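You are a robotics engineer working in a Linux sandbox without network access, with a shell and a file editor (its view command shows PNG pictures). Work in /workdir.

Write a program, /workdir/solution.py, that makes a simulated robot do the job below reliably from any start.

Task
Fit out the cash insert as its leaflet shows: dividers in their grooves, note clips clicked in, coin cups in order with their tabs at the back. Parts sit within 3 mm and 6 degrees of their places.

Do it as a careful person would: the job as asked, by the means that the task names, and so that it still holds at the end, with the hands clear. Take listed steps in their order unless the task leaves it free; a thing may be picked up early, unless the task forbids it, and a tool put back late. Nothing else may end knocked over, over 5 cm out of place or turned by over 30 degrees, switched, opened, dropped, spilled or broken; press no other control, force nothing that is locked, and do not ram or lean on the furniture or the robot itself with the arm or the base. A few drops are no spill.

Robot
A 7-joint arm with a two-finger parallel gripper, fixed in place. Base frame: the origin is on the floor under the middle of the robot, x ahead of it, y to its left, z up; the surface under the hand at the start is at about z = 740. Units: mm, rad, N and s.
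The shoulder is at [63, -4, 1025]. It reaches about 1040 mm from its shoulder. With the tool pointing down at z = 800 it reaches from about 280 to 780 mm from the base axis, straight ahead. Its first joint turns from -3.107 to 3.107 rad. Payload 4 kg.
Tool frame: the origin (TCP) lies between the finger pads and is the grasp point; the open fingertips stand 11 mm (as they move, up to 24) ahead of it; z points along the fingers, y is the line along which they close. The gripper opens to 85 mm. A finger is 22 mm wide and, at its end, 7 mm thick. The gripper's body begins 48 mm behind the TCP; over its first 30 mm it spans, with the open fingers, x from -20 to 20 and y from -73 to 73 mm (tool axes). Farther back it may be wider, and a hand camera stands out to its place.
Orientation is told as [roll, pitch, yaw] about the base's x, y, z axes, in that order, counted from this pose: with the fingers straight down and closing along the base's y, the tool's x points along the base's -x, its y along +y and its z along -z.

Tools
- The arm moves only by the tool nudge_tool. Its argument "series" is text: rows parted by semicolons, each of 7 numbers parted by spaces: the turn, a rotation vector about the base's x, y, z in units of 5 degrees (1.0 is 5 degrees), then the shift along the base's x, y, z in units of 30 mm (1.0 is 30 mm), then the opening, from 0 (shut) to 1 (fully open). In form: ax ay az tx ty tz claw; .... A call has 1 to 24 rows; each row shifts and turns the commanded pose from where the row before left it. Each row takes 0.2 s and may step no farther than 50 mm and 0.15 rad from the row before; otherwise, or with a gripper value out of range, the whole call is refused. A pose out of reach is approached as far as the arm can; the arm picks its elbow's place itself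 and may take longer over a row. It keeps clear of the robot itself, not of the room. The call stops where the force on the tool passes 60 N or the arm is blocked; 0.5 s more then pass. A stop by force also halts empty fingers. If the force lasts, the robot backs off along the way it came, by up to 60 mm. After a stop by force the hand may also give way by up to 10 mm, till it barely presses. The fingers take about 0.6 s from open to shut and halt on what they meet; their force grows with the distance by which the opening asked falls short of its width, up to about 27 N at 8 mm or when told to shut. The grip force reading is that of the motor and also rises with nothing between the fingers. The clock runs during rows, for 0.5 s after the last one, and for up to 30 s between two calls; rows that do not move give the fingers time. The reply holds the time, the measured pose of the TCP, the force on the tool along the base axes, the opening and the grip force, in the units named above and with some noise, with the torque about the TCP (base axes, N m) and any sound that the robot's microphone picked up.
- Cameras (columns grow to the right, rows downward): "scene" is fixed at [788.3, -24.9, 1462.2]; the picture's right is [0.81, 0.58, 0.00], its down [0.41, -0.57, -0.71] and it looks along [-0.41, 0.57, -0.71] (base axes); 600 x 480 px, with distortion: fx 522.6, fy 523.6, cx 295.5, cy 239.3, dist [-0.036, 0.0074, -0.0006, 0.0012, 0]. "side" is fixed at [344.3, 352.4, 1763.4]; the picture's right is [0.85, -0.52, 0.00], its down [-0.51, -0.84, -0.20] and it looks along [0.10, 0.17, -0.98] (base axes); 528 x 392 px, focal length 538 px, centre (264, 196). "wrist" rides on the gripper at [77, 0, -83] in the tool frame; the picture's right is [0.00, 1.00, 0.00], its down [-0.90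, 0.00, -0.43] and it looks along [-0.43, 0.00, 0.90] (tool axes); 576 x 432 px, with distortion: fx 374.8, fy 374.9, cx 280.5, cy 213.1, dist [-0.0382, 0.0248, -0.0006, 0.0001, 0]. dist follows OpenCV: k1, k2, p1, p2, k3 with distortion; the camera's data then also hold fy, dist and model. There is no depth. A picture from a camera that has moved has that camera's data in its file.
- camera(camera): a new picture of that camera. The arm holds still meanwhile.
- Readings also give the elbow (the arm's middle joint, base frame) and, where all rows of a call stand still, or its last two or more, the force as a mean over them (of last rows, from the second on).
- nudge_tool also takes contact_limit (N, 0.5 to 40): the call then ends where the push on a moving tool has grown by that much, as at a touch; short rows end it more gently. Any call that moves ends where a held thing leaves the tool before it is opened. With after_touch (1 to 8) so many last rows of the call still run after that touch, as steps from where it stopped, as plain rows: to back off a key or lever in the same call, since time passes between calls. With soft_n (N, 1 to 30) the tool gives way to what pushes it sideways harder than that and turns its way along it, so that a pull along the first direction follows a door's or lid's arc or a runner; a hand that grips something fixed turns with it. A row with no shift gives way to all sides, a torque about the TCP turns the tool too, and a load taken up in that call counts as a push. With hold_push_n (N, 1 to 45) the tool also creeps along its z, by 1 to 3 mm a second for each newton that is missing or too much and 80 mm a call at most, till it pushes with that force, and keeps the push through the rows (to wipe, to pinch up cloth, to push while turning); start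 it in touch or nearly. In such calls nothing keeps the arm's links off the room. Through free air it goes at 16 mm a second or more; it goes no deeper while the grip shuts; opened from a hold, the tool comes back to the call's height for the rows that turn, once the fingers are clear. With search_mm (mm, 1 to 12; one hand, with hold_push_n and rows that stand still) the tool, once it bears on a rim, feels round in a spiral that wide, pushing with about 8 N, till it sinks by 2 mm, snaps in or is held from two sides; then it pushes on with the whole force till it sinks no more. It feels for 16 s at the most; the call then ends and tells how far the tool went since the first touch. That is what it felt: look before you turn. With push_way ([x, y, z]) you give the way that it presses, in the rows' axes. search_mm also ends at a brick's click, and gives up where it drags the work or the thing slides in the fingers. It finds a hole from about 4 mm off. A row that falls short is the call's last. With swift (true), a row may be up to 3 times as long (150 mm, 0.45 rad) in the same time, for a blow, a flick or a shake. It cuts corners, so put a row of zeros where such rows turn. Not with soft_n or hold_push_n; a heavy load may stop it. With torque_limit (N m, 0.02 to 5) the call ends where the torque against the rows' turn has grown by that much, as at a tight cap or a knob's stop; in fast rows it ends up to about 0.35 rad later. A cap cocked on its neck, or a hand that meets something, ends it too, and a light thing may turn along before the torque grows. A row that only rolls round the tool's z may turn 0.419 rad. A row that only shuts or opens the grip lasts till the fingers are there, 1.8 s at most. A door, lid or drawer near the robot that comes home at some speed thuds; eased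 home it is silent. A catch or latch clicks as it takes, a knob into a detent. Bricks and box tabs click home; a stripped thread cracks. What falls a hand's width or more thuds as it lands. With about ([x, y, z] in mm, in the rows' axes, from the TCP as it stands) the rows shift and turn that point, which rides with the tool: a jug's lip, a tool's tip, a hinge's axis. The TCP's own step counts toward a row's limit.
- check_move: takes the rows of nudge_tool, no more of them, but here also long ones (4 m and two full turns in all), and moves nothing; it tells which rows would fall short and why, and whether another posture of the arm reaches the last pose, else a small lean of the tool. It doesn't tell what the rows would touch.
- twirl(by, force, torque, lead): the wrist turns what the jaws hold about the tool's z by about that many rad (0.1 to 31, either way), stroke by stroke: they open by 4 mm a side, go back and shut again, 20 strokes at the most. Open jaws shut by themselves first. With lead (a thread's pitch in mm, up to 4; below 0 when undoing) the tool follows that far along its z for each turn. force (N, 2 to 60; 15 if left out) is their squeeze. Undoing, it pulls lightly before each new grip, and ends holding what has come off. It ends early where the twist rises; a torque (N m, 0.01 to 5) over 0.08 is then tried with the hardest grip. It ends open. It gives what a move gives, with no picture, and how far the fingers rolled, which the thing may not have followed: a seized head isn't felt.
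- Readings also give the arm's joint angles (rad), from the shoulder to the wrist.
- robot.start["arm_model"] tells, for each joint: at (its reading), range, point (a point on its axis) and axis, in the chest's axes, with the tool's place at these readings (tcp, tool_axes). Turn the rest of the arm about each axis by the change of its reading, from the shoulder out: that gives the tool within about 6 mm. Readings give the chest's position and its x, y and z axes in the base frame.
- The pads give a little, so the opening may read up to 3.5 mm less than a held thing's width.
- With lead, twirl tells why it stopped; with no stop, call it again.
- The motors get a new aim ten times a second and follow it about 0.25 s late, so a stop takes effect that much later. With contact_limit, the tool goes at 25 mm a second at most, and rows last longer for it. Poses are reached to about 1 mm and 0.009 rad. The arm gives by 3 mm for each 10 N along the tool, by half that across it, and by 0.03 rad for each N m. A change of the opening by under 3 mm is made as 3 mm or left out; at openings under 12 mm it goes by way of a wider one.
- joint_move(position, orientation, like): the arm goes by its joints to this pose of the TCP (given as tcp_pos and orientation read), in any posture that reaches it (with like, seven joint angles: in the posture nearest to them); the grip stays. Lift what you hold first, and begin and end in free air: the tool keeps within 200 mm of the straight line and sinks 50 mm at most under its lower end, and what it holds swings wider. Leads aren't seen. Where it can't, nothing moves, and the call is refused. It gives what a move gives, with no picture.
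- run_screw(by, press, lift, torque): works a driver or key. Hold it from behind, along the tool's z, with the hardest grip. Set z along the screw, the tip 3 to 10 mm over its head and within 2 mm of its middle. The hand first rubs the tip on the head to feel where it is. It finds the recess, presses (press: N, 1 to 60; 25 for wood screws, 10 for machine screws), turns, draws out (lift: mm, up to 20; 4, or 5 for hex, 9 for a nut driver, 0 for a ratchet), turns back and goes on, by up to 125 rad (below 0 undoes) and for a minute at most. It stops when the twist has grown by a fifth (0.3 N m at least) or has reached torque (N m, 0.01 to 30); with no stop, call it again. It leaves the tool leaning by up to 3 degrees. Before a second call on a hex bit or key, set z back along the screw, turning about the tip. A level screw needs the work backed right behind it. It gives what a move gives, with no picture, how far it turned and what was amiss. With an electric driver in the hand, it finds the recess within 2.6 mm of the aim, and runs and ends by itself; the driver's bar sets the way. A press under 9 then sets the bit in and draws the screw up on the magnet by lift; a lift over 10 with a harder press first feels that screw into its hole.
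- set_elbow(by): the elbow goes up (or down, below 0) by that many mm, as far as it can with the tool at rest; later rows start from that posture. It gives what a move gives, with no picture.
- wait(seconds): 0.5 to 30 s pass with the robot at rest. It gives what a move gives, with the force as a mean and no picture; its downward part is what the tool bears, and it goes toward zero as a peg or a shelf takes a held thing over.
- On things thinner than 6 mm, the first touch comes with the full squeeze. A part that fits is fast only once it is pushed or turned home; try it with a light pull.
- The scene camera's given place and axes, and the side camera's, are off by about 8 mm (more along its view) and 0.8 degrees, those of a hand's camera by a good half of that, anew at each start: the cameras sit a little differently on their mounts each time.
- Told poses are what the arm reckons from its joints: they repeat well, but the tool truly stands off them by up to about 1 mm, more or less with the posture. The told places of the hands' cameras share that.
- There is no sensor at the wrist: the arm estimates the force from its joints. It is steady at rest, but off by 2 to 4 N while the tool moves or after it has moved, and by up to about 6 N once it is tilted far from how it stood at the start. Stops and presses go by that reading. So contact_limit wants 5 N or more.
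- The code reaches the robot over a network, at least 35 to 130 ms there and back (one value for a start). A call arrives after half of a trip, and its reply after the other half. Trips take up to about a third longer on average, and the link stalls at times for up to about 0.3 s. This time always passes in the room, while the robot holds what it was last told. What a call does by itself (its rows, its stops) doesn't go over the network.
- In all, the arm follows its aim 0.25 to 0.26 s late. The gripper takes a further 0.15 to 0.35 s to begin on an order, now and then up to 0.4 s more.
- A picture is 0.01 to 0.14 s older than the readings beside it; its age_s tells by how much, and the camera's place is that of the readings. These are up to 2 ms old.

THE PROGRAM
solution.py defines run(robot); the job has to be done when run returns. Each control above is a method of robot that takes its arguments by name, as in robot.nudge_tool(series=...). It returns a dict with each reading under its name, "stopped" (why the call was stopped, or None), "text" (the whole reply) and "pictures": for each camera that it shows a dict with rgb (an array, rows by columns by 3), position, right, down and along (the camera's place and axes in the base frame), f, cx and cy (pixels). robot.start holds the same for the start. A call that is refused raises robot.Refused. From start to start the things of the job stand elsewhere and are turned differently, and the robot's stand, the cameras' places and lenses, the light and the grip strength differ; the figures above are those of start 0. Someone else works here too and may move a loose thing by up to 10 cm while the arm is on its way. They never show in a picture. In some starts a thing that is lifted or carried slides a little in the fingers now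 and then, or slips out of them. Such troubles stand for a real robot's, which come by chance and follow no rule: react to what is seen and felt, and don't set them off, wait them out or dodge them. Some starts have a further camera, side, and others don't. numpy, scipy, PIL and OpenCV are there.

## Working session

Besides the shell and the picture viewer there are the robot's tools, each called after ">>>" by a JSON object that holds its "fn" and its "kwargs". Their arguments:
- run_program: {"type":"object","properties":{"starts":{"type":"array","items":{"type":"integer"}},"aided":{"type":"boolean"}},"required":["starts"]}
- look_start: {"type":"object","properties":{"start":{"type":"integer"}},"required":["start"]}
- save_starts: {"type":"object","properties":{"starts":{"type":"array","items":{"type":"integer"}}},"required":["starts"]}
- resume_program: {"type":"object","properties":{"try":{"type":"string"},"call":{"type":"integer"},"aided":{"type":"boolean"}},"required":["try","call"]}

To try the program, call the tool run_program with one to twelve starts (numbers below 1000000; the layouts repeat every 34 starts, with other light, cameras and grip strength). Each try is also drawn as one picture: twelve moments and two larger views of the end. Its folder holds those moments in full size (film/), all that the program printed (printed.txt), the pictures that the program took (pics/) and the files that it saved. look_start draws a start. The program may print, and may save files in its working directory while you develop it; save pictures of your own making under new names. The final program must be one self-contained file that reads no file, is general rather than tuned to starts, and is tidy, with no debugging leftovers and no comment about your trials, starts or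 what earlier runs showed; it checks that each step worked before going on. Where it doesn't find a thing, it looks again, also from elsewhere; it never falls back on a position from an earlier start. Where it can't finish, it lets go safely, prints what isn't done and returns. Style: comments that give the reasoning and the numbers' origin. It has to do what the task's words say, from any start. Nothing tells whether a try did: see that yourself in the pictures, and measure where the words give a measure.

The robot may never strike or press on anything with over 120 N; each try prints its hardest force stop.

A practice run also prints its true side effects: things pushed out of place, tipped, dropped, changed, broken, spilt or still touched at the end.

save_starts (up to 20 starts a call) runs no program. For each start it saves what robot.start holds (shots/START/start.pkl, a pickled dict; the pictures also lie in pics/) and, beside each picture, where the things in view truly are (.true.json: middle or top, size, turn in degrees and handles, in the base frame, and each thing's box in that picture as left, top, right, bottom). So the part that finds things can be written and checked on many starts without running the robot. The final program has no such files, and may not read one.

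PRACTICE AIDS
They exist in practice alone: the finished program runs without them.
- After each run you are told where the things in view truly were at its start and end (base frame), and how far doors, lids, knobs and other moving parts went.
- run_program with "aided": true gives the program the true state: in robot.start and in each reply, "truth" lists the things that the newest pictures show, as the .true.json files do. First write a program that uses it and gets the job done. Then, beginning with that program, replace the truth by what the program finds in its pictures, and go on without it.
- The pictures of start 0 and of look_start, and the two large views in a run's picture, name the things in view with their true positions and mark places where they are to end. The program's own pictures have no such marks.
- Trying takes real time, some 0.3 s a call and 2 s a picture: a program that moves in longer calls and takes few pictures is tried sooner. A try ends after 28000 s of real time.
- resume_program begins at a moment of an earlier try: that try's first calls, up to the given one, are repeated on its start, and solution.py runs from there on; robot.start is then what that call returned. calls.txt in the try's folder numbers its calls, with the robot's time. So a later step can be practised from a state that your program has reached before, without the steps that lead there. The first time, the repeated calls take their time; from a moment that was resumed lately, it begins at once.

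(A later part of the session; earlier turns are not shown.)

```bash
cd /workdir && cat src/e_job.py
```

```text
# ---------------------------------------------------------------- the parts

FLIP = pose(turn([0, 0, np.pi]))


class Part:
    """One part and its slot, which is its pose in the insert's frame when it is home."""

    alike = 1           # how many parts look the same
    twins = [np.eye(4)]  # turns that the coarse search can't tell apart

    def grasp(self, lean, side):
        """The tool's pose on the part, with the camera behind it (side 0) or before it (pi)."""
        R = hand(side, lean)
        # A leaning finger, 22 mm wide, reaches lower with one corner of its tip.
        tips = (0, self.held_at[1] + np.cos(side) * self.held_depth * np.tan(lean),
                self.held_at[2] - self.held_depth + 11 * np.sin(lean))
        return pose(R, tips - R[:, 2] * fingertip(self.width))


class Divider(Part):
    kind, shape, body, alike = 'divider', DIVIDER, DIVIDER, 3
    paint = staticmethod(paleness)
    standing = pose(t=(0, 0, TRAY_FLOOR)), [53]
    # Held deep, so that it has far to go before it slides out.
    held_at, held_depth, width, opening = (0, 0, 28), 20, 3, 20
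    hover = 42          # its lower edge is then 8 mm over the rail
    slides = (0.3, 0.8, 5, 0.02, 0.005, 0.005)

    def __init__(self, number):
        self.name, self.slot = f'divider {number + 1}', pose(t=(GROOVES[number], 31.4, FLOOR))


class Clip(Part):
    kind, shape, body, alike = 'clip', CLIP, CLIP, 4
    paint = staticmethod(hue_of(59, 0.55))
    standing = pose(turn([0.055, 0, 0]), (0, 0, 38.8)), [54, 10]
    # The heads stand 16 mm apart and a finger is up to 12.5 thick: 2 mm of room to a side.
    held_at, held_depth, width, opening = (0, 0, 9), 6, 24, 28
    hover = 18          # its peg, 8 mm long, is then 10 mm over the rail
    slides = (0.3, 0.7, 3, 0.06, 0.005, 0.01)

    def __init__(self, number):
        self.name, self.slot = f'note clip {number + 1}', pose(t=(SOCKETS[number], 113.2, RAIL))


class Cup(Part):
    standing = pose(t=(0, 0, TRAY_FLOOR)), [33, 50]
    twins = [np.eye(4), FLIP]
    # Held by the edges of its tab, above its neighbours' rims.
    held_at, held_depth, width, opening = (0, 32.5, 38), 6, 34, 43
    hover = 42
    slides = (0.5, 0.7, 3, 0.06, 0.01, 0.03)
    HUES = {'yellow': (79, 1.0), 'green': (165, 0.35), 'blue': (-113, 0.42), 'red': (33, 0.68)}

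    def __init__(self, number):
        colour = list(CUP_COLOURS)[number]
        self.name = self.kind = f'{colour} coin cup'
        self.slot = pose(t=(BAYS[number], -81.4, FLOOR))
        self.shape = cup_shape(CUP_COLOURS[colour])
        # Inside, the white cup is no brighter than the tray; only its rim stands out.
        self.paint, self.body = ((hue_of(*self.HUES[colour]), CUP_BODY) if colour in self.HUES
                                 else (paleness, self.shape))


# ---------------------------------------------------------------- the job

class Unfinished(Exception):
    """The job can't go on."""


class Job:
    def __init__(self, robot):
        self.robot, self.arm = robot, Arm(robot)
        self.bench = 740.0      # the stated height; the calibration makes it exact
        self.insert = None
        self.seated = []
        self.overview, self.sighted = [], {}

    def look_from(self, goal):
        self.arm.travel(goal, self.bench + 150)
        return self.arm.look()

    def spot_insert(self, view, centre, radius, cell, count):
        """The likeliest poses of the insert in one picture, each with its share of edges."""
        found = search([view], darkness, INSERT_BODY, [(np.eye(4), [20])],
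                       np.r_[centre[:2], self.bench], radius, cell, count)
        # Its outline is nearly square: only its inner walls tell which side is the back.
        return [best_fit([view], INSERT, [T @ pose(turn([0, 0, k * np.pi / 2])) for k in range(4)],
                         (30, 30, 10, 0.01, 0.01, 0.2), ground=BENCH,
                         reaches=(14, 8, 4, 2, 2)) for T, _ in found]

    def find_insert(self):
        """Finds the insert, and with it the wrist camera's mount and colour balance."""
        arm = self.arm
        home = arm.tool[:3, 3]
        guesses = [guess for name, picture in self.robot.start['pictures'].items() if name != 'wrist'
                   for guess in self.spot_insert(View(picture), home, 700, 8, 4)]
        places = [T[:3, 3] for T, _ in sorted(guesses, key=lambda guess: -guess[1])
                  if 350 < np.linalg.norm(T[:2, 3]) < 850][:3]
        # Failing those, the hand looks round from where it began.
        places += [turn([0, 0, angle]) @ home * (1, 1, 0) / np.linalg.norm(home[:2]) * 550
                   for angle in (0, 0.5, -0.5, 1, -1)]
        if arm.now['joint angles'][1] < 0:
            # With the shoulder turned over, the third joint would run into its limit.
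            arm.unwind(arm.viewpoint(np.r_[places[0][:2], self.bench], 450))
        for place in places:
            view = self.look_from(arm.viewpoint(np.r_[place[:2], self.bench], 450))
            found = self.spot_insert(view, place, 300, 5, 2)
            log('spot', place, [(show(T), round(s, 2)) for T, s in found])  #D
            T, share = max(found, key=lambda guess: guess[1], default=(None, 0))
            if share < 0.5:
                continue
            T = level(T, self.bench)
            middle = apply(T, INSERT.middle)
            views = [view] + [self.look_from(arm.viewpoint(middle, 300, spin, 0.1)) for spin in (1.2, -1.2)]
            mount, T = calibrate(views, T)
            shares = [fit([view], INSERT, T, [1e-4] * 6, ground=BENCH, reaches=[2])[1] for view in views]
            log('calib', mount[:3, 3], np.degrees(turn_vector(mount[:3, :3])), show(T), np.array(shares))  #D
            if min(shares) > 0.6:
                rail = apply(T, [(x, y, RAIL) for x in range(-130, 130, 3) for y in (104, 122)])
                seen = [cv2.remap(view.image, view.project(rail[None]).astype(np.float32), None,
                                  cv2.INTER_LINEAR, borderMode=cv2.BORDER_REPLICATE)[0] for view in views]
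                log('rail', [np.median(s, axis=0) for s in seen])  #D
                arm.mount, arm.gain = mount, DARK / np.median(np.vstack(seen), axis=0)
                self.insert, self.bench = T, T[2, 3]
                return
        raise Unfinished('the insert was not found')

    def fixed(self):
        """The insert and what is already in it."""
        return [(INSERT, self.insert)] + [(part.shape, self.insert @ part.slot) for part in self.seated]

    def follow_insert(self, views, others=()):
        """Keeps the insert's pose up to date; tells if it is still about where it was."""
        T, share = fit(views, INSERT, self.insert, (3, 3, 0.3, 1e-3, 1e-3, 0.015),
                       self.fixed()[1:] + list(others), BENCH, (10, 4, 2, 2))
        log('  insert', round(share, 2), (inv(self.insert) @ T)[:3, 3])  #D
        if share > 0.35:
            self.insert = T
        return share > 0.35

    def refind_insert(self):
        place = self.insert[:3, 3]
        view = self.look_from(self.arm.viewpoint(place, 430))
        T, share = max(self.spot_insert(view, place, 250, 5, 2), key=lambda guess: guess[1],
                       default=(None, 0))
        if share < 0.4:
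            raise Unfinished('the insert was lost from sight')
        self.insert = level(T, self.bench)
        self.follow_insert([view])

    def survey(self):
        """Pictures of the bench to both sides of the insert, each place from two of them."""
        place = self.insert[:3, 3]
        along = turn([0, 0, self.arm.outward(place)])[:, 0]
        self.overview = [self.look_from(self.arm.viewpoint(place + d * along, 430))
                         for d in (-350, -170, 170, 350)]
        self.sighted = {}

    def sight(self, part, views, centre, radius):
        """Poses of loose parts of this kind, the surest first."""
        found = []
        seated = [self.insert @ other.slot for other in self.seated if other.kind == part.kind]
        for T, score in search(views, part.paint, part.body, [part.standing],
                               np.r_[centre[:2], self.bench], radius, 2, part.alike + 3):
            T, share = best_fit(views, part.shape, [T @ twin for twin in part.twins],
                                (4, 6, 0.1, 1e-3, 1e-3, 0.06), self.fixed(), reaches=(8, 4, 2, 2))
            log('  sight', part.kind, show(T), round(score, 2), round(share, 2))  #D
            if share > 0.35 and all(apart(T, other)[0] > 20 for other in seated):
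                found.append((share + score, T))
        return [T for _, T in sorted(found, key=lambda item: -item[0])[:part.alike]]

    def find(self, part):
        """Where a loose part of this kind was seen; the bench is looked over again if need be."""
        for fresh in (False, True):
            if fresh:
                self.survey()
            if part.kind not in self.sighted:
                self.sighted[part.kind] = self.sight(part, self.overview, self.insert[:3, 3], 560)
            if self.sighted[part.kind]:
                return self.sighted[part.kind].pop(0)
        return None

    def plan(self, part, T):
        """The part's pose, turned end for end if that suits, and a grasp that reaches both places."""
        arm, home = self.arm, self.insert @ part.slot
        if isinstance(part, Divider) and T[:3, 1] @ turn([0, 0, arm.outward(T[:3, 3])])[:, 1] < 0:
            T = T @ FLIP
        for lean in np.arange(0.1, 0.95, 0.05):
            for side in (0, np.pi):
                G = part.grasp(lean, side)
                if all(arm.reaches(raised(place @ G, 80)) and abs(arm.spin(place @ G)) < 2.6
                       for place in (T, home)):
                    return T, G
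        return T, part.grasp(0.1, 0)

    def holding(self, part):
        """The pads give, so the opening may read up to 3.5 mm under the part's width."""
        return max(1.2, part.width - 4) < self.arm.width < part.width + 3

    def pick(self, part, T):
        """Takes the part seen at T; gives its pose in the tool frame, or None."""
        arm, settled = self.arm, False
        for height in (100, 45, 45, 45):
            T, G = self.plan(part, T)
            over = raised(T @ G, height)
            if not arm.travel(over, self.bench + 150 if apart(arm.tool, over)[0] > 70 else 0,
                              opening=part.opening if height < 50 else 60):
                return None
            seen, share = best_fit([arm.look()], part.shape, [T @ twin for twin in part.twins],
                                   (4, 4, 0.1, 2e-3, 1e-3, 0.04), self.fixed(), reaches=(14, 6, 3, 2, 2))
            log('  approach', show(seen), round(share, 2), (inv(T) @ seen)[:3, 3])  #D
            if share < 0.35:
                return None
            # Two looks have to agree, as someone may be moving the part.
            distance, angle = apart(T, seen)
            T, settled = seen, height < 50 and distance < 2.5 and angle < 0.08
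            if settled:
                break
        if not settled:
            return None
        arm.move(raised(T @ G, 35), rest=0)
        arm.move(T @ G, step=8, contact_limit=10, rest=0)
        if apart(arm.tool, T @ G)[0] < 3:
            arm.move(opening=0)
            if self.holding(part):
                return inv(arm.tool) @ T
        self.let_go(part)
        return None

    def let_go(self, part):
        self.arm.move(opening=part.opening)
        self.arm.rise(30, step=10, rest=0)
        self.arm.rise(50, rest=0)

    def in_hand(self, part, gripped, view):
        """The part's pose in the tool frame now. A part that slides goes down and tips forward."""
        tool = self.arm.tool
        T = tool @ gripped
        starts = [raised(T, -drop) for drop in range(0, 2 * part.held_depth, 9)]
        found = [fit([view], part.shape, start, part.slides, self.fixed(), reaches=(12, 6, 3, 2, 2),
                     frame=T @ pose(t=part.held_at)) for start in starts]
        log('  in hand', [(round(s, 2), (inv(T) @ F)[:3, 3].round(1), round(np.degrees(turn_vector((inv(T) @ F)[:3, :3])[0]), 1)) for F, s in found], true_in_hand(self, part, T))  #D
        note('hand', part=part.name, T=T, fixed=[p.name for p in self.seated], insert=self.insert); self.robot.camera(camera='scene')  #D
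        seen, share = max(found, key=lambda item: item[1] - 0.002 * apart(T, item[0])[0])
        return inv(tool) @ seen if share > 0.25 else gripped

    def carry(self, part, gripped):
        """Lifts the part and takes it over its slot; tells if it is still held."""
        arm = self.arm
        arm.rise(25, step=8, rest=0)
        # Nothing on the way stands higher than 58 mm; the rest is room for a slide.
        height = 58 + 2 * part.held_depth - part.shape.low[2]
        over = raised(self.insert @ part.slot, height - part.slot[2, 3]) @ inv(gripped)
        if self.holding(part):
            arm.move(raised(arm.tool, max(0, over[2, 3] - arm.tool[2, 3])), step=20, rest=0)
        if self.holding(part):
            arm.travel(over, over[2, 3], step=35)
        return self.holding(part)

    def lower(self, goal, step=4, limit=10):
        """Goes toward goal until something is touched; gives how far above goal that is."""
        self.arm.move(goal, step=step, contact_limit=limit, rest=0)
        return self.arm.tool[2, 3] - goal[2, 3]

    def seat_divider(self, goal):
        # The grooves leave only 0.65 mm at each end, but the rail is 8 mm higher than the
        # front groove. So the ends go in one by one, each with the room of both.
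        back = self.insert[:3, 1]
        self.arm.move(shifted(raised(goal, 39), -1.5 * back), rest=0)
        for way, height in ((-1.5, 30), (0.6, 30), (0.6, 21), (0, 19)):
            if self.lower(shifted(raised(goal, height), way * back)) > 2.5:
                return False
        return self.lower(raised(goal, -4)) < 8

    def seat_cup(self, goal):
        self.arm.move(raised(goal, 38), rest=0)
        return self.lower(raised(goal, -4)) < 8

    def seat_clip(self, goal):
        arm = self.arm
        arm.move(raised(goal, 15), rest=0)
        # The peg slides in freely but for its last 2 mm.
        if self.lower(goal, step=2, limit=7) > 4.5:
            arm.move(rest=3, hold_push_n=18, search_mm=4, push_way=[0, 0, -1])
            log('  SEARCH', arm.now.get('the tool went since the first touch'))  #D
        if not arm.heard:
            # The click takes about 14 N, for which the arm and the pads give by 12 mm.
            self.lower(raised(arm.tool, -30), step=2, limit=20)
        if arm.now['wrist_force'][2] > 8:
            arm.rise(0.5 * arm.now['wrist_force'][2], step=4)
        return bool(arm.heard) or arm.tool[2, 3] - goal[2, 3] < 4.5

    def press(self, part, force):
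        """Presses a clip's head with the shut fingertips, as a thumb would."""
        arm, home = self.arm, self.insert @ part.slot
        R = (home @ self.plan(part, home)[1])[:3, :3]
        # The leaning tips touch with their lower edge, which goes onto the head's middle.
        edge = (-11 * np.sign(R[2, 0]), 0, fingertip(0))
        touch = pose(R, apply(home, (0, 1, part.shape.high[2])) - R @ edge)
        arm.travel(raised(touch, 30), self.bench + 130, opening=0)
        if self.lower(raised(touch, 6), step=8) < 3:
            self.lower(raised(touch, -30), step=2, limit=force)
        arm.rise(60, step=20, opening=0)

    def place(self, part, gripped):
        """Puts the held part into its slot, or as far in as it goes; gives where it is let go."""
        arm, held = self.arm, gripped
        seat = {Divider: self.seat_divider, Clip: self.seat_clip, Cup: self.seat_cup}[type(part)]
        for _ in range(6):
            view = arm.look()
            held = self.in_hand(part, gripped, view)
            if not self.follow_insert([view], [(part.shape, arm.tool @ held)]):
                arm.rise(50)
                self.refind_insert()
                arm.travel(raised(self.insert @ part.slot, 80) @ inv(held), self.bench + 150)
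                continue
            goal = self.insert @ part.slot @ inv(held)
            if apart(arm.tool, raised(goal, part.hover))[0] > 12:
                self.lower(raised(goal, part.hover), step=8)
                arm.move()
            elif seat(goal):
                log('  seated, depth', round(arm.tool[2, 3] - goal[2, 3], 1))  #D
                break
            else:
                log('  BLOCKED, depth', round(arm.tool[2, 3] - goal[2, 3], 1))  #D
                arm.rise(goal[2, 3] + part.hover + 8 - arm.tool[2, 3], step=8)
            if not self.holding(part):
                break
        T = arm.tool @ held
        self.let_go(part)
        return T

    def look_round(self, point, distance):
        """Two pictures of a place from its left and its right, for its depth."""
        spin = wrap(yaw_of(self.insert) - self.arm.outward(point))
        return [self.look_from(self.arm.viewpoint(point, distance, np.clip(spin, -1.7, 1.7) + side, 0.1))
                for side in (0.7, -0.7)]

    def is_home(self, part, views):
        """Whether the part sits in its slot, with a margin on the 3 mm and 6 degrees allowed."""
        home = self.insert @ part.slot
        others = [item for item, other in zip(self.fixed(), [None] + self.seated) if other is not part]
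        T, share = fit(views, part.shape, home, (2, 2, 3, 0.05, 0.03, 0.03), others, DARK)
        distance, angle = apart(*(P @ pose(t=part.shape.middle) for P in (home, T)))
        log('  home?', part.name, round(share, 2), show(inv(home) @ T), true_part(self, part, T))  #D
        return share > 0.35 and distance < 2.5 and angle < 0.08

    def install(self, part):
        for _ in range(6):
            T = self.find(part)
            if T is None:
                return
            log('==', part.name, show(T))  #D
            held = self.pick(part, T)
            if held is None:
                self.survey()
                continue
            if not self.carry(part, held):
                log('DROPPED')  #D
                self.let_go(part)
                self.look_round(self.arm.tool[:3, 3] * (1, 1, 0) + (0, 0, self.bench), 300)
                self.survey()
                continue
            self.arm.heard = ''
            self.place(part, held)
            for force in (22, 30):
                if isinstance(part, Clip) and not self.arm.heard:
                    log('  PRESS')  #D
                    self.press(part, force)
            home = self.insert @ part.slot
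            views = self.look_round(apply(home, part.shape.middle), 240)
            self.follow_insert(views, [(part.shape, home)])
            if self.is_home(part, views):
                self.seated.append(part)
                return
            log('NOT HOME')  #D
            return

    def work(self, parts):
        self.find_insert()
        save(mount=self.arm.mount, gain=self.arm.gain, insert=self.insert)  #D
        self.survey()
        for part in parts:
            self.install(part)
        views = self.look_round(apply(self.insert, INSERT.middle), 360)
        self.follow_insert(views)
        self.seated = [part for part in self.seated if self.is_home(part, views)]


def run(robot):
    parts = [kind(number) for kind, count in ((Divider, 3), (Clip, 4), (Cup, 5)) for number in range(count)]
    job = Job(robot)
    try:
        job.work(parts)
    except Unfinished as reason:
        print('Stopped:', reason)
    missing = [part.name for part in parts if part not in job.seated]
    print('Not in place: ' + ', '.join(missing) if missing else 'The insert is fitted out.')
```

```bash
cd /workdir && cat src/a_geo.py src/b_models.py
```

```text
"""Fits out the cash insert as its leaflet shows: dividers, note clips, coin cups.

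Every thing is known by a small model of convex solids. A coarse search over colour maps
proposes poses, and fitting the model's edges to the wrist pictures makes them exact.
Lengths are mm, angles rad, forces N. A pose is a 4 x 4 matrix. A thing's own frame has
x to the right, y to the back and z up, as it sits in the insert.
"""
import cv2
import numpy as np
from numpy.linalg import inv
from scipy.spatial.transform import Rotation


# ---------------------------------------------------------------- poses

def turn(vector):
    return Rotation.from_rotvec(vector).as_matrix()


def turn_vector(R):
    return Rotation.from_matrix(R).as_rotvec()


def pose(R=np.eye(3), t=(0, 0, 0)):
    T = np.eye(4)
    T[:3, :3], T[:3, 3] = R, t
    return T


def apply(T, points):
    return np.asarray(points, float) @ T[:3, :3].T + T[:3, 3]


def nudge(v):
    """The pose of a shift v[:3] and a turn v[3:]."""
    return pose(turn(v[3:]), v[:3])


def shifted(T, by):
    return pose(T[:3, :3], T[:3, 3] + by)


def raised(T, by):
    return shifted(T, (0, 0, by))


def apart(A, B):
    """Distance and angle between two poses."""
    return (np.linalg.norm(A[:3, 3] - B[:3, 3]),
            np.linalg.norm(turn_vector(A[:3, :3].T @ B[:3, :3])))


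def yaw_of(T):
    return np.arctan2(T[1, 0], T[0, 0])


def level(T, height):
    return pose(turn([0, 0, yaw_of(T)]), (*T[:2, 3], height))


def wrap(angle):
    return (angle + np.pi) % (2 * np.pi) - np.pi


# ---------------------------------------------------------------- models

class Solid:
    """A convex solid between two rings of corners."""

    def __init__(self, lower, upper, colour, edges=True):
        lower, upper = np.array(lower, float), np.array(upper, float)
        self.corners = np.vstack([lower, upper])
        self.colour = colour
        sides = list(zip(lower, np.roll(lower, -1, 0), upper))
        self.planes = []
        for a, b, c in [lower[:3], upper[:3]] + sides:
            normal = np.cross(b - a, c - a)
            normal *= np.sign(normal @ (a - self.corners.mean(0))) / np.linalg.norm(normal)
            self.planes.append([*normal, normal @ a])
        rings = [e for ring in (lower, upper) for e in zip(ring, np.roll(ring, -1, 0))]
        self.edges = rings + list(zip(lower, upper)) if edges else []


def box(x, y, z, colour, edges=True):
    ring = [(x[0], y[0]), (x[1], y[0]), (x[1], y[1]), (x[0], y[1])]
    return Solid([(*p, z[0]) for p in ring], [(*p, z[1]) for p in ring], colour, edges)


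def prism(half_width, outline, colour, edges=True):
    """An outline in y and z, drawn out along x."""
    return Solid([(-half_width, *p) for p in outline], [(half_width, *p) for p in outline],
                 colour, edges)


def rounded(y, z, cut):
    """A rectangle with its corners cut."""
    return [(y[0] + cut, z[0]), (y[1] - cut, z[0]), (y[1], z[0] + cut), (y[1], z[1] - cut),
            (y[1] - cut, z[1]), (y[0] + cut, z[1]), (y[0], z[1] - cut), (y[0], z[0] + cut)]


class Shape:
    """Solids, with points spread along their edges.

    Light comes from above, so walls are darker than tops by the share that shade tells.
    """

    def __init__(self, solids, spacing=3.0, shade=0.5):
        self.shade = shade
        most = max(len(s.planes) for s in solids)
        self.planes = np.array([s.planes + s.planes[:1] * (most - len(s.planes))
                                for s in solids], np.float32)
        self.colours = np.array([s.colour for s in solids], float)
        self.corners = np.vstack([s.corners for s in solids])
        self.low, self.high = self.corners.min(0), self.corners.max(0)
        self.middle = (self.low + self.high) / 2
        points, ways = [], []
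        for a, b in (e for s in solids for e in s.edges):
            length = np.linalg.norm(b - a)
            count = max(int(5 / spacing), int(length / spacing)) if length > 2.5 else 0
            points += [a + (b - a) * (k + 0.5) / count for k in range(count)]
            ways += [(b - a) / length] * count
        self.points, self.ways = np.array(points), np.array(ways)

    def distance(self, points):
        """About how far points lie outside the shape; below 0 inside."""
        planes = self.planes.transpose(1, 0, 2)
        beyond = planes[..., :3] @ np.asarray(points, np.float32).T - planes[..., 3:]
        return beyond.max(0).min(0)

    def cast(self, origin, rays):
        """Which rays pass near the shape; their depth, normal and colour where they hit."""
        normals = self.planes[..., :3]
        with np.errstate(divide='ignore', invalid='ignore'):
            a, b = (self.low - origin) / rays, (self.high - origin) / rays
            near = np.flatnonzero(np.minimum(a, b).max(1) <= np.maximum(a, b).min(1))
            slope = normals.transpose(1, 0, 2) @ rays[near].astype(np.float32).T
            depth = (self.planes[..., 3] - normals @ origin.astype(np.float32)).T[..., None] / slope
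        entries = np.where(slope < 0, depth, -np.inf)
        enter, leave = entries.max(0), np.where(slope >= 0, depth, np.inf).min(0)
        enter[(enter > leave) | (enter <= 0)] = np.inf
        solid, ray = enter.argmin(0), np.arange(len(near))
        face = entries[:, solid, ray].argmax(0)
        return near, enter[solid, ray], normals[solid, face], self.colours[solid]


# Colours are RGB of faces that look up, in a picture balanced so that the insert is DARK.
DARK, CREAM, BENCH, TRAY = (88, 87, 87), (205, 200, 180), (135, 155, 138), (122, 124, 128)
STEEL, ORANGE, HIDDEN = (205, 205, 200), (220, 125, 60), (np.nan,) * 3
# The leaflet's order of the cups, from left to right.
CUP_COLOURS = {'white': (205, 202, 190), 'yellow': (190, 150, 25), 'green': (50, 125, 60),
               'blue': (50, 95, 165), 'red': (165, 45, 45)}

# The sizes below are those of the things themselves, measured in close wrist pictures.
GROOVES = [66.5 * k for k in (-1, 0, 1)]
SOCKETS = [66.55 * k for k in (-1.5, -0.5, 0.5, 1.5)]
BAYS = [53.2 * k for k in (-2, -1, 0, 1, 2)]
FLOOR, RAIL = 6.0, 40.0     # the insert's floor and its back rail, above the bench
TRAY_FLOOR = 4.0


def insert_shape():
    """The insert; its origin is on the bench under its middle."""
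    solids = [box((-138, 138), (-123.4, 126.5), (0, FLOOR), DARK),
              box((-138, 138), (-126, -123.4), (0, 34), CREAM),
              box((-138, 138), (-123.4, -118.7), (0, 30), DARK),
              box((-133.2, 133.2), (-44.1, -36.8), (0, 32), DARK),
              box((-138, 138), (99.6, 109), (0, RAIL), DARK),
              box((-138, 138), (117.4, 126.5), (0, RAIL), DARK)]
    xs = [-138] + [x + side for x in SOCKETS for side in (-7.2, 7.2)] + [138]
    solids += [box(x, (109, 117.4), (0, RAIL), DARK) for x in zip(xs[::2], xs[1::2])]
    solids += [box((x - 7.2, x + 7.2), (109, 117.4), (0, 28), (44, 43, 43), False)
               for x in SOCKETS]
    solids += [box((x + 25.8, x + 27.4), (-118.7, -44.1), (0, 12.8), DARK) for x in BAYS[:-1]]
    for side in (-1, 1):
        solids.append(box((side * 133.15, side * 137.85), (-123.4, 99.6), (0, RAIL), DARK))
        solids += [box((x + side * 3.7, x + side * 5.25), y, (0, 32.3), DARK)
                   for x in GROOVES for y in ((-36.8, -30.3), (93.1, 99.6))]
    return Shape(solids)


def cup_shape(colour):
    """A cup with slightly flaring walls and its tab; the origin is under its middle."""
    solids = [box((-22, 22), (-33, 33), (0, 2), tuple(0.8 * c for c in colour), False),
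              box((-16.6, 16.6), (32.6, 35.2), (29, 50), colour)]
    rings = ((22.7, 34.4, 0), (24.75, 36, 30))
    for s in (-1, 1):
        solids.append(Solid(*[[(s * x, 2 - y, z), (s * x, y - 2, z), (s * (x - 2.6), y - 2, z),
                               (s * (x - 2.6), 2 - y, z)] for x, y, z in rings], colour))
        solids.append(Solid(*[[(2 - x, s * y, z), (x - 2, s * y, z), (x - 2, s * (y - 2.6), z),
                               (2 - x, s * (y - 2.6), z)] for x, y, z in rings], colour))
    return Shape(solids, 2.0)


INSERT = insert_shape()
INSERT_BODY = Shape([box((-138, 138), (-126, 126), (0, RAIL), DARK)])
# A divider's origin is the middle of its lower edge.
DIVIDER = Shape([prism(1.41, [(67.5, 0), (67.5, 36), (45.3, 50), (-45.3, 50), (-67.5, 36),
                              (-67.5, 0)], STEEL)], 1.6)
# A clip's origin is the middle of its head's underside, where the peg begins.
# Only the outlines of its head and roller are used: the wires glint, and the edges are round.
CLIP = Shape([prism(11.4, rounded((-9.8, 9.8), (0, 17.5), 1), ORANGE),
              prism(10.5, rounded((-81.8, -74.8), (-29, -22), 2), ORANGE)], 1.5, shade=0)
CUP_BODY = Shape([box((-24, 24), (-35, 35), (0, 30), DARK), box((-17, 17), (32, 35), (30, 50), DARK)])


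def fingertip(width):
    """How far the fingertips stand ahead of the TCP: 24 mm shut, 11 mm open."""
    share = width / 85
    return 24.3 - 13.3 * (0.75 * share ** 2 + 0.25 * share ** 6)


def finger_shape(width):
    """The fingers in the tool frame, a little too large: what they cover is not used."""
    def ring(side, x, thick, z):
        inner = side * (width / 2 - 0.7)
        return [(-x, inner, z), (x, inner, z), (x, inner + side * thick, z),
                (-x, inner + side * thick, z)]
    tip = fingertip(width)
    return Shape([Solid(ring(side, *a), ring(side, *b), HIDDEN) for side in (-1, 1)
                  for a, b in (((12.5, 11, tip + 1.5), (12.5, 21, tip - 37)),
                               ((16, 31, tip - 35), (22, 61, tip - 80)))], 50)
```

```bash
cd /workdir && cat src/c_vision.py src/d_arm.py
```

```text
# ---------------------------------------------------------------- seeing

class View:
    """A picture with its camera. mount corrects the told camera pose, gain the colours."""

    def __init__(self, picture, mount=np.eye(4), gain=1.0, fingers=()):
        self.image = cv2.GaussianBlur(picture['rgb'].astype(np.float32), (0, 0), 0.6)
        self.image *= np.float32(gain)
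        u, _, vt = np.linalg.svd(np.array([picture['right'], picture['down'], picture['along']]).T)
        self.camera = pose(u @ vt, picture['position']) @ mount
        self.focal = np.array([picture['f'], picture.get('fy', picture['f'])])
        self.centre = np.array([picture['cx'], picture['cy']])
        self.dist = np.array(picture.get('dist', np.zeros(5)), float)
        self.fingers = list(fingers)

    def pixel(self, points):
        """Pixels of points given in the camera's frame."""
        z = np.maximum(points[..., 2], 1.0)
        x, y = points[..., 0] / z, points[..., 1] / z
        k1, k2, p1, p2, k3 = self.dist
        r = np.minimum(x * x + y * y, 2.0)
        g = 1 + r * (k1 + r * (k2 + r * k3))
        return np.stack([x * g + 2 * p1 * x * y + p2 * (r + 2 * x * x),
                         y * g + p1 * (r + 2 * y * y) + 2 * p2 * x * y], -1) * self.focal + self.centre

    def project(self, points):
        return self.pixel(apply(inv(self.camera), points))

    def render(self, rays, scene, ground):
        """Depth and colour along rays."""
        depth = np.full(len(rays), np.inf)
        colour = np.tile(np.array(ground, float), (len(rays), 1))
        for shape, T in scene + self.fingers:
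            M = inv(T) @ self.camera
            ray, hit, normal, paint = shape.cast(M[:3, 3], rays @ M[:3, :3].T)
            first = hit < depth[ray]
            depth[ray[first]] = hit[first]
            steep = 1 - np.clip(normal[first] @ T[2, :3], 0, 1)
            colour[ray[first]] = paint[first] * (1 - shape.shade * steep)[:, None]
        return depth, colour

    def without_fingers(self, picture):
        """A map of this view's size with NaN where the fingers are in the way."""
        rows, columns = np.mgrid[2:picture.shape[0]:4, 2:picture.shape[1]:4]
        rays = np.c_[(np.c_[columns.ravel(), rows.ravel()] - self.centre) / self.focal + 1e-6,
                     np.ones(rows.size)]
        depth = self.render(rays, [], BENCH)[0].reshape(rows.shape)
        covered = cv2.resize(np.isfinite(depth).astype(np.float32), picture.shape[::-1]) > 0
        return np.where(covered, np.nan, picture).astype(np.float32)

    def edges(self, shape, T, others, ground):
        """The shape's edge points that should show a clean step of colour.

        Gives the points, their pixels, the pixel direction across each edge and the step.
        """
        M = inv(self.camera) @ T
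        Q = apply(M, shape.points)
        uv = self.pixel(Q)
        along = self.pixel(Q + 0.5 * shape.ways @ M[:3, :3].T) - uv
        length = np.linalg.norm(along, axis=1)
        limit = np.array(self.image.shape[1::-1]) - 5
        i = np.flatnonzero((Q[:, 2] > 30) & (uv > 4).all(1) & (uv < limit).all(1)
                           & (length * Q[:, 2] / self.focal[0] > 0.15))
        across = np.c_[-along[i, 1], along[i, 0]] / length[i, None]
        aside = np.c_[across / self.focal, np.zeros(len(i))]
        # Four rays astride the edge: the outer ones show whether another edge is too near.
        rays = np.vstack([Q[i] / Q[i, 2:] + gap * aside for gap in (-1.5, -0.05, 0.05, 1.5)])
        depth, colour = self.render(rays, [(shape, T)] + others, ground)
        depth, colour = depth.reshape(4, -1), colour.reshape(4, -1, 3)
        before, size, after = np.linalg.norm(np.diff(colour, axis=0), axis=2)
        clean = ((np.abs(depth[1:3].min(0) - Q[i, 2]) < 0.7)
                 & (size > 0.11 * np.linalg.norm(colour[1] + colour[2], axis=1))
                 & (before < 0.3 * size) & (after < 0.3 * size))
        step = (colour[2] - colour[1])[clean] / size[clean, None]
        return apply(T, shape.points[i[clean]]), uv[i[clean]], across[clean], step

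    def measure(self, shape, T, others, ground, reach):
        """Looks reach pixels to either side of each edge point for steps of its colour.

        Gives the points, how their pixels move with them, and for every half pixel across
        the edge how firmly a step lies there (0 to 1) and where exactly.
        """
        points, uv, across, step = self.edges(shape, T, others, ground)
        s = np.arange(-reach - 1.5, reach + 1.6, 0.5)
        if not len(points):
            return points, points, *np.zeros((2, 0, len(s) - 6))
        profile = 0
        for aside in (-1.2, 0, 1.2):
            at = (uv + aside * across[:, ::-1] * (1, -1))[:, None] + s[:, None] * across[:, None]
            profile += cv2.remap(self.image, at.astype(np.float32), None, cv2.INTER_CUBIC,
                                 borderMode=cv2.BORDER_REPLICATE) / 3
        slope = np.einsum('nsc,nc->ns', profile[:, 2:] - profile[:, :-2], step)
        a, b, c = slope[:, 1:-3], slope[:, 2:-2], slope[:, 3:-1]
        # Grain makes steps of some 2 % of the brightness; one of 4 % counts half.
        contrast = np.maximum(b, 0) / (np.linalg.norm(profile[:, 3:-3], axis=2) + 40)
        firm = ((b >= a) & (b > c)) * contrast ** 2 / (contrast ** 2 + 0.04 ** 2)
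        where = s[3:-3] + np.clip(0.25 * (a - c) / np.minimum(a - 2 * b + c, -1e-6), -0.25, 0.25)
        pull = np.stack([((self.project(points + 0.01 * e) - uv) * across).sum(1) / 0.01
                         for e in np.eye(3)], 1)
        return points, pull, firm, where


def jacobian(points, pull, frame):
    """Pixel offsets for each of the six small motions of a frame."""
    pull = pull @ frame[:3, :3]
    return np.c_[pull, np.cross(apply(inv(frame), points), pull)]


TRIALS = np.random.default_rng(0).normal(size=(3000, 6)) * np.linspace(0, 1, 3000)[:, None] ** 0.3


def pair(J, firm, where, reach, stiffness, change=0.0):
    """Picks the step in the picture that belongs to each edge point; gives offsets and weights.

    Walls have edges side by side, so the nearest step is often the wrong one. Instead, many
    small motions of the whole shape are tried, and the one that meets the most steps decides.
    """
    blur = max(0.8, reach / 7)
    row, expected = np.arange(len(J)), np.zeros(len(J))
    if reach > 2 and len(J):
        s = np.arange(firm.shape[1]) / 2
        support = np.minimum(firm @ np.exp(-0.5 * ((s - s[:, None]) / blur) ** 2), 1)
        likely = inv(J.T @ J / len(J) / (reach / 3) ** 2 + np.diag(stiffness))
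        motions = TRIALS @ np.linalg.cholesky(likely).T
        columns = np.clip(np.rint(2 * (motions @ J.T + reach)), 0, len(s) - 1).astype(int)
        votes = support[row, columns].sum(1) - 0.5 * (change + motions) ** 2 @ stiffness
        expected = J @ motions[votes.argmax()]
    weight = firm / (1 + ((where - expected[:, None]) / (1.5 * blur)) ** 2) ** 2
    best = weight.argmax(1)
    return where[row, best], weight[row, best]


def fit(views, shape, start, spread, others=(), ground=TRAY, reaches=(8, 4, 2, 2), frame=None):
    """Fits a shape's edges to the views; gives its pose and the share of edges that agree.

    spread is how far the pose may be off in each of the six motions of frame.
    """
    frame = start if frame is None else frame
    stiffness = 1 / np.array(spread, float) ** 2
    change, T, weight = np.zeros(6), start, []
    for reach in reaches:
        found = zip(*[view.measure(shape, T, list(others), ground, reach) for view in views])
        points, pull, firm, where = map(np.concatenate, found)
        J = jacobian(points, pull, frame @ nudge(change))
        offset, weight = pair(J, firm, where, reach, stiffness, change)
        change += np.linalg.solve(J.T @ (J * weight[:, None]) + np.diag(stiffness),
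                                  J.T @ (weight * offset) - stiffness * change)
        T = frame @ nudge(change) @ inv(frame) @ start
    return T, np.sum(weight) / (len(weight) + 8)


def best_fit(views, shape, starts, *args, **kwargs):
    return max((fit(views, shape, start, *args, **kwargs) for start in starts),
               key=lambda found: found[1])


def calibrate(views, start):
    """Finds the wrist camera's true mount and the insert's pose together.

    The mount is off by some 5 mm and 0.01 rad; each arm pose by about 0.2 mm more.
    """
    told = [view.camera for view in views]
    stiffness = 1 / np.r_[[5] * 3, [0.01] * 3, 30, 30, 0.5, 1e-4, 1e-4, 1,
                          ([0.2] * 3 + [5e-4] * 3) * len(views)] ** 2
    x = np.zeros(len(stiffness))
    loose = 1 / np.array([8, 8, 8, 0.01, 0.01, 0.02]) ** 2
    for reach in (20, 12, 6, 4, 2, 2):
        H, g, T = np.diag(stiffness), -stiffness * x, start @ nudge(x[6:12])
        for k, view in enumerate(views):
            own = slice(12 + 6 * k, 18 + 6 * k)
            view.camera = told[k] @ nudge(x[:6]) @ nudge(x[own])
            points, pull, firm, where = view.measure(INSERT, T, [], BENCH, reach)
            J = np.zeros((len(points), len(x)))
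            J[:, :6] = J[:, own] = -jacobian(points, pull, view.camera)
            J[:, 6:12] = jacobian(points, pull, T)
            offset, weight = pair(J[:, 6:12], firm, where, reach, loose)
            H += J.T @ (J * weight[:, None])
            g += J.T @ (weight * offset)
        x += np.linalg.solve(H, g)
    return nudge(x[:6]), start @ nudge(x[6:12])


def search(views, paint, body, rests, centre, radius, cell, count, yaws=72):
    """Coarse poses of a thing that lies within radius of centre, each with a score up to 1.

    paint(view) tells from 0 to 1 how much each pixel looks like the thing. Laid onto level
    planes, the least of all views is high only where the thing can be. Its cross-sections
    are slid over these planes at each yaw: inside should be high, a ring round it low.
    rests lists the ways in which it may lie, each with the heights of the planes.
    """
    def grid(half):
        line = np.arange(-half, half + 1) * float(cell)
        return np.stack(np.meshgrid(line, line, [0.0]), -1)[:, :, 0]

    ground = grid(int(radius / cell)) + centre
    patch = grid(int(np.linalg.norm(body.corners, axis=1).max() / cell) + 6)
    maps = [view.without_fingers(paint(view)) for view in views]
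    best, which, poses = np.full(ground.shape[:2], -np.inf), np.zeros(ground.shape[:2], int), []
    for rest, heights in rests:
        planes = [np.nan_to_num(np.fmin.reduce(
            [cv2.remap(picture, view.project(ground + (0, 0, z)).astype(np.float32), None,
                       cv2.INTER_LINEAR, borderValue=np.nan) for view, picture in zip(views, maps)]),
            nan=0.2) for z in heights]
        for yaw in np.arange(yaws) * 2 * np.pi / yaws:
            T = pose(turn([0, 0, yaw])) @ rest
            outside = [body.distance(apply(inv(T), patch.reshape(-1, 3) + (0, 0, z))) > cell / 2
                       for z in heights]
            away = np.array([cv2.distanceTransform(o.reshape(patch.shape[:2]).astype(np.uint8),
                                                   cv2.DIST_L2, 3) for o in outside])
            inside, ring = away == 0, (away > 1.5) & (away < 5)
            kernels = (inside / inside.sum() - ring / ring.sum()).astype(np.float32)
            score = sum(cv2.filter2D(plane, -1, kernel, borderType=cv2.BORDER_REPLICATE)
                        for plane, kernel in zip(planes, kernels))
            which[score > best] = len(poses)
            best = np.maximum(best, score)
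            poses.append(T)
    found = []
    while len(found) < count and best.max() > 0.06:
        i = np.unravel_index(best.argmax(), best.shape)
        T = shifted(poses[which[i]], ground[i])
        found.append((T, best[i]))
        # Peaks near this one, or along its length, belong to the same thing.
        offset = (ground - ground[i]) @ T[:3, :3]
        best[(np.abs(offset) < np.maximum(10 * cell, (body.high - body.low) / 3)).all(2)] = -np.inf
    return found


def darkness(view):
    """The insert is about half as bright as most of what lies round it."""
    grey = np.log(view.image.mean(2) + 8)
    return np.clip((np.median(grey) - grey) / 0.7, 0, 1)


def paleness(view):
    """Steel and white are bright even in their weakest colour; thin rims are widened a little."""
    least = cv2.dilate(view.image.min(2), np.ones((2, 2)))
    return np.clip(np.log(least / 70 + 1e-3) / 1.2, 0, 1)


def hue_of(degrees, saturation):
    """A map of one hue. Ratios of the colours are used, as they don't change with the light."""
    def paint(view):
        r, g, b = np.log(view.image + 10).transpose(2, 0, 1)
        tint = (r - g) / 2 ** 0.5 + 1j * (r + g - 2 * b) / 6 ** 0.5
        off = np.angle(tint * np.exp(-1j * np.radians(degrees))) / np.radians(14)
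        return np.clip(3 * np.abs(tint) / saturation - 1, 0, 1) * np.exp(-off ** 4)
    return paint


# ---------------------------------------------------------------- the arm

# Fingers down, closing along x, with the wrist camera on the side of +y.
DOWN = np.array([[0, 1.0, 0], [1, 0, 0], [0, 0, -1]])
CAMERA_AT, CAMERA_LOOKS = np.array([77, 0, -83.0]), np.array([-0.43, 0, 0.903])
STRAIGHT_DOWN = 0.44    # the lean of the hand at which its camera looks straight down
# From the arm's model: the wrist's centre lies 309.5 mm behind the TCP, and the links
# before it span 735 mm; 712 keeps the elbow a little bent.
WRIST, SPAN = (0, 0, -309.5), 712


def hand(yaw, lean):
    """The hand with its camera on the back side of a thing at yaw, leaning its tips that way."""
    return turn([0, 0, yaw]) @ turn([lean, 0, 0]) @ DOWN


class Arm:
    def __init__(self, robot):
        self.robot, self.now = robot, robot.start
        self.shoulder = np.add(robot.start['arm_model']['point'][1], robot.start['chest position'])
        self.opening = 85.0
        self.mount, self.gain = np.eye(4), 1.0
        self.heard = ''

    @property
    def tool(self):
        R = Rotation.from_euler('xyz', self.now['orientation']).as_matrix()
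        return pose(R @ np.diag([-1.0, 1, -1]), self.now['tcp_pos'])

    @property
    def width(self):
        return self.now['grip_width']

    def reaches(self, T):
        return np.linalg.norm(apply(T, WRIST) - self.shoulder) < SPAN

    def outward(self, point):
        """The yaw at which a thing at this point has its back away from the robot."""
        x, y = point[:2] - self.shoulder[:2]
        return np.arctan2(-x, y)

    def spin(self, T):
        """How far the camera's side of the hand is turned from outward."""
        return wrap(np.arctan2(T[1, 1], T[0, 1]) - self.outward(T[:3, 3]))

    def move(self, *goals, step=45, opening=None, rest=1, **options):
        """Goes in straight lines through the goals, then rests so many rows.

        Gives the reason for a stop, or None.
        """
        if opening is not None:
            self.opening = opening
        rows, at = [], self.tool
        for goal in goals:
            shift, spin = goal[:3, 3] - at[:3, 3], turn_vector(goal[:3, :3] @ at[:3, :3].T)
            count = int(max(np.linalg.norm(shift) / step, np.linalg.norm(spin) / 0.14)) + 1
            rows += [np.r_[spin / np.radians(5), shift / 30] / count] * count
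            at = goal
        rows += [np.zeros(6)] * rest
        for first in range(0, len(rows), 24):
            series = '; '.join(' '.join(f'{v:.4f}' for v in (*row, self.opening / 85))
                               for row in rows[first:first + 24])
            self.now = self.robot.nudge_tool(series=series, **options)
            self.heard += str(self.now.get('heard', ''))
            if self.now['stopped']:
                break
        return self.now['stopped']

    def rise(self, by, **options):
        return self.move(raised(self.tool, by), **options)

    def unwind(self, goal):
        """Goes to goal by the joints, into the posture with the elbow up and the wrist unwound."""
        like = [self.outward(goal[:3, 3]) + np.pi / 2, 0.4, 0, 1.3, 0, 1.1, 0]
        angles = Rotation.from_matrix(goal[:3, :3] @ np.diag([-1.0, 1, -1])).as_euler('xyz')
        try:
            self.now = self.robot.joint_move(position=goal[:3, 3].tolist(),
                                             orientation=angles.tolist(), like=like)
        except self.robot.Refused:
            log('joint_move refused')  #D
            self.move(goal)

    def travel(self, goal, height, **options):
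        """Goes to goal with the TCP at least at this height on the way; tells if it arrived."""
        here = self.tool
        start, end = (raised(T, max(0, height - T[2, 3])) for T in (here, goal))
        # The last joint ends where the camera faces the robot, so the hand never turns through
        # there: half way it has the mean of its two turns, counted from outward.
        spins = self.spin(start), self.spin(end)
        middle = (start[:3, 3] + end[:3, 3]) / 2
        way = [start] if start[2, 3] > here[2, 3] + 3 else []
        if abs(spins[0] - spins[1]) > 2:
            way.append(pose(hand(self.outward(middle) + np.mean(spins), 0.2), middle))
        way += [end, goal] if end[2, 3] > goal[2, 3] else [goal]
        if self.move(*way, **options):
            return False
        if not self.at(goal):
            log('fell short', apart(self.tool, goal), self.now['text'][:300])  #D
            self.unwind(end)
            self.move(goal)
        return self.at(goal)

    def at(self, goal):
        distance, angle = apart(self.tool, goal)
        return distance < 5 and angle < 0.05

    def viewpoint(self, point, distance, spin=0.0, lean=STRAIGHT_DOWN):
        """A pose in reach from which the camera sees point; spin is counted from outward."""
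        yaw = self.outward(point)
        for further in np.arange(0, 0.8, 0.05):
            R = hand(yaw, further) @ DOWN.T @ hand(spin, lean)
            T = pose(R, point - R @ (CAMERA_AT + distance * CAMERA_LOOKS))
            if self.reaches(T):
                break
        return T

    def look(self):
        picture = self.robot.camera(camera='wrist')['pictures']['wrist']
        return View(picture, self.mount, self.gain, [(finger_shape(self.width), self.tool)])
```

```bash
cd /workdir && cat src/z_dev.py mk.py tmp/lib.py tmp/v1.py tmp/sum.py
```

```text
# ---- development wrapper
import pickle, time, traceback
np.set_printoptions(suppress=True, linewidth=220, precision=2, legacy='1.25')
_LOG = None; _REC = []; _SAVED = {}
_NAMES = ('spare cash insert', 'note divider', 'note clip', 'coin cup')
def log(*a): print(' '.join(' '.join(str(x) for x in a).replace('array', '').split(' ')).replace('    ', ' '), file=_LOG, flush=True)
def note(tag, **k): _SAVED.setdefault(tag, []).append(dict(k, n=len(_REC) - 1))
def save(**k): _SAVED.update(k)
def show(T): return '%s %s' % (T[:3, 3].round(1), Rotation.from_matrix(T[:3, :3]).as_euler('xyz', degrees=True).round(1))
def true_part(job, part, T):
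    tr = [t for t in _REC[-1][2].get('truth', []) if t['name'] in _NAMES and t['name'].split()[-1] in part.name]
    if not tr: return ''
    m = apply(T, part.shape.middle); t = min(tr, key=lambda t: np.linalg.norm(m - t['centre']))
    return 'TRUE %s tilt %s z %s' % (((t['centre'] - m) @ T[:3, :3]).round(1), t['tilt'], t['centre'][2])
true_in_hand = true_part
class _Proxy:
    def __init__(s, r): s.r = r; s.start = r.start; s.Refused = r.Refused; s.n = 0; _REC.append(('start', {}, r.start))
    def __getattr__(s, name):
        def call(**k):
            s.n += 1
            try: out = getattr(s.r, name)(**k)
            except s.Refused as e:
                log('   REFUSED', name, e); _REC.append((name, k, None)); raise
            keep = dict(out)
            if name != 'camera': keep.pop('pictures', None)
            _REC.append((name, k, keep))
            if name != 'camera':
                o = {a: b for a, b in k.items() if a != 'series'}
                log('   #%d t%.0f' % (s.n, out['clock']), out['tcp_pos'], 'F', out['wrist_force'], 'w', out['grip_width'], out['grip_force'], o or '', (out['stopped'] or '')[:230], out.get('heard', ''))
            else: log('   #%d pic' % s.n)
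            return out
        return call
_run = run
def run(robot):
    global _LOG
    _LOG = open('log.txt', 'w'); t0 = time.process_time()
    try: _run(_Proxy(robot))
    except Exception:
        log(traceback.format_exc()); print(traceback.format_exc()[-600:])
    finally:
        log('cpu', time.process_time() - t0)
        if type(robot).__name__ != 'Replay': pickle.dump((_REC, _SAVED), open('log.pkl', 'wb'))
import sys
parts=['a_geo','b_models','c_vision','d_arm']+[sys.argv[1]]
final=len(sys.argv)>2
s=''.join(open(f'src/{p}.py').read() for p in parts)
if final: s=''.join(l for l in s.splitlines(True) if not l.rstrip().endswith('#D'))
else: s+=open('src/z_dev.py').read()
open('solution.py','w').write(s)
compile(s,'solution.py','exec')
import sys,pickle,json,time,os,glob
for f in ['a_geo','b_models','c_vision','d_arm',os.environ.get('JOB','e_job')]: exec(compile(open(f'src/{f}.py').read(),f,'exec'))
np.set_printoptions(suppress=True,linewidth=220,precision=2,legacy='1.25')
NAMES=('spare cash insert','note divider','note clip','coin cup')
def log(*a): print(*a)
def save(**k): pass
def show(T): return '%s %s' % (T[:3, 3].round(1), Rotation.from_matrix(T[:3, :3]).as_euler('xyz', degrees=True).round(1))
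def tool_of(r): return pose(Rotation.from_euler('xyz',r['orientation']).as_matrix()@np.diag([-1.,1,-1]),r['tcp_pos'])
def load(run,raw=False):
    rec,sv=pickle.load(open(f'runs/{run}/log.pkl','rb')); V={}; now=rec[0][2]
    for n,(name,k,out) in enumerate(rec):
        if name=='camera' and 'wrist' in out['pictures']:
            a=() if raw or 'mount' not in sv else (sv['mount'],sv['gain'])
            v=View(out['pictures']['wrist'],*a,fingers=[(finger_shape(now['grip_width']),tool_of(now))])
            v.tool=tool_of(now); v.w=now['grip_width']; v.truth=[t for t in out.get('truth',[]) if t['name'] in NAMES]; V[n]=v
        elif name!='camera' and out: now=out
    return V,sv,rec
def sheet(ims,cols,out):
    ims=list(ims)
    while len(ims)%cols: ims.append(np.zeros_like(ims[0]))
    cv2.imwrite(out,np.vstack([np.hstack(ims[i:i+cols]) for i in range(0,len(ims),cols)]))
def overlay(v,items,others=(),scale=2,ground=TRAY,gamma=0.8):
    im=(255*np.clip(cv2.resize(v.image,None,fx=scale,fy=scale,interpolation=cv2.INTER_CUBIC)/255.,0,1)**gamma).astype(np.uint8)[...,::-1].copy()
    for shape,T in items:
        P,pull,firm,where=v.measure(shape,T,list(others),ground,2)
        if not len(P): continue
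        o,w=pair(np.zeros((len(P),6)),firm,where,2,np.ones(6))
        for p,x in zip(v.project(P),w):
            c=(0,255,0) if x>0.5 else (0,200,255) if x>0.2 else (0,0,255)
            cv2.circle(im,tuple(np.round(((p+0.5)*scale-0.5)*16).astype(int)),16,c,-1,cv2.LINE_AA,4)
    return im
def load_pics(run):
    V=[]
    for f in sorted(glob.glob(f'runs/{run}/pics/*_wrist.png'))[1:]:
        p=json.load(open(f[:-3]+'json')); p['rgb']=cv2.imread(f)[...,::-1].copy(); v=View(p)
        C=pose(np.array([[0,1,0],[-0.9027,0,-0.4302],[-0.4302,0,0.9027]]).T,(77,0,-83))
        v.tool=v.camera@inv(C); v.fingers=[(finger_shape(85),v.tool)]; V.append(v)
    return V
def true0(s):
    L=[t for n in ('scene','side','wrist') for t in json.load(open(f'shots/{s%34}/pics/000_{n}.true.json'))['things'] if t['name'] in NAMES]
    out=[]
    for t in L:
        if all(t['centre']!=o['centre'] for o in out): out.append(t)
    return out
exec(open('tmp/lib.py').read())
V,sv,rec=load(sys.argv[1]); K=list(V)
print(K[:30],K[-6:])
ims=[np.clip(V[K[int(k)]].image,0,255).astype(np.uint8)[...,::-1] for k in sys.argv[2:]]
sheet(ims,3,'tmp/a.png')
import sys,re,glob,pickle,numpy as np
for d in sorted(glob.glob(f'runs/{sys.argv[1]}_start*'),key=lambda d:int(d.split('start')[1])):
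    L=open(d+'/log.txt').read().splitlines(); cur=''; ev=[]
    for l in L:
        if l.startswith('=='): cur=l[3:].split(' [')[0].replace('coin ','').replace('note ','')
        m=re.match(r' *([A-Z]{4,}.*|fell short|joint_move ref|Traceback)',l)
        if m: ev.append(f'{cur}: {m.group(1)[:50]}')
    rec,sv=pickle.load(open(d+'/log.pkl','rb'))
    tr=[r[2]['truth'] for r in rec if r[2] and 'truth' in r[2]]
    end=[t for t in tr[-1] if t['name'] in ('note divider','note clip','coin cup')] if tr else []
    bad=[(t['name'],t['centre'],t['tilt']) for t in end if t['centre'][2]!=(774 if 'clip' in t['name'] else 771) or t['tilt']>1]
    print(d.split('_')[1],len(end),'BAD' if bad else 'ok',bad or '',open(d+'/printed.txt').read().strip()[-60:],'|','; '.join(ev))
```

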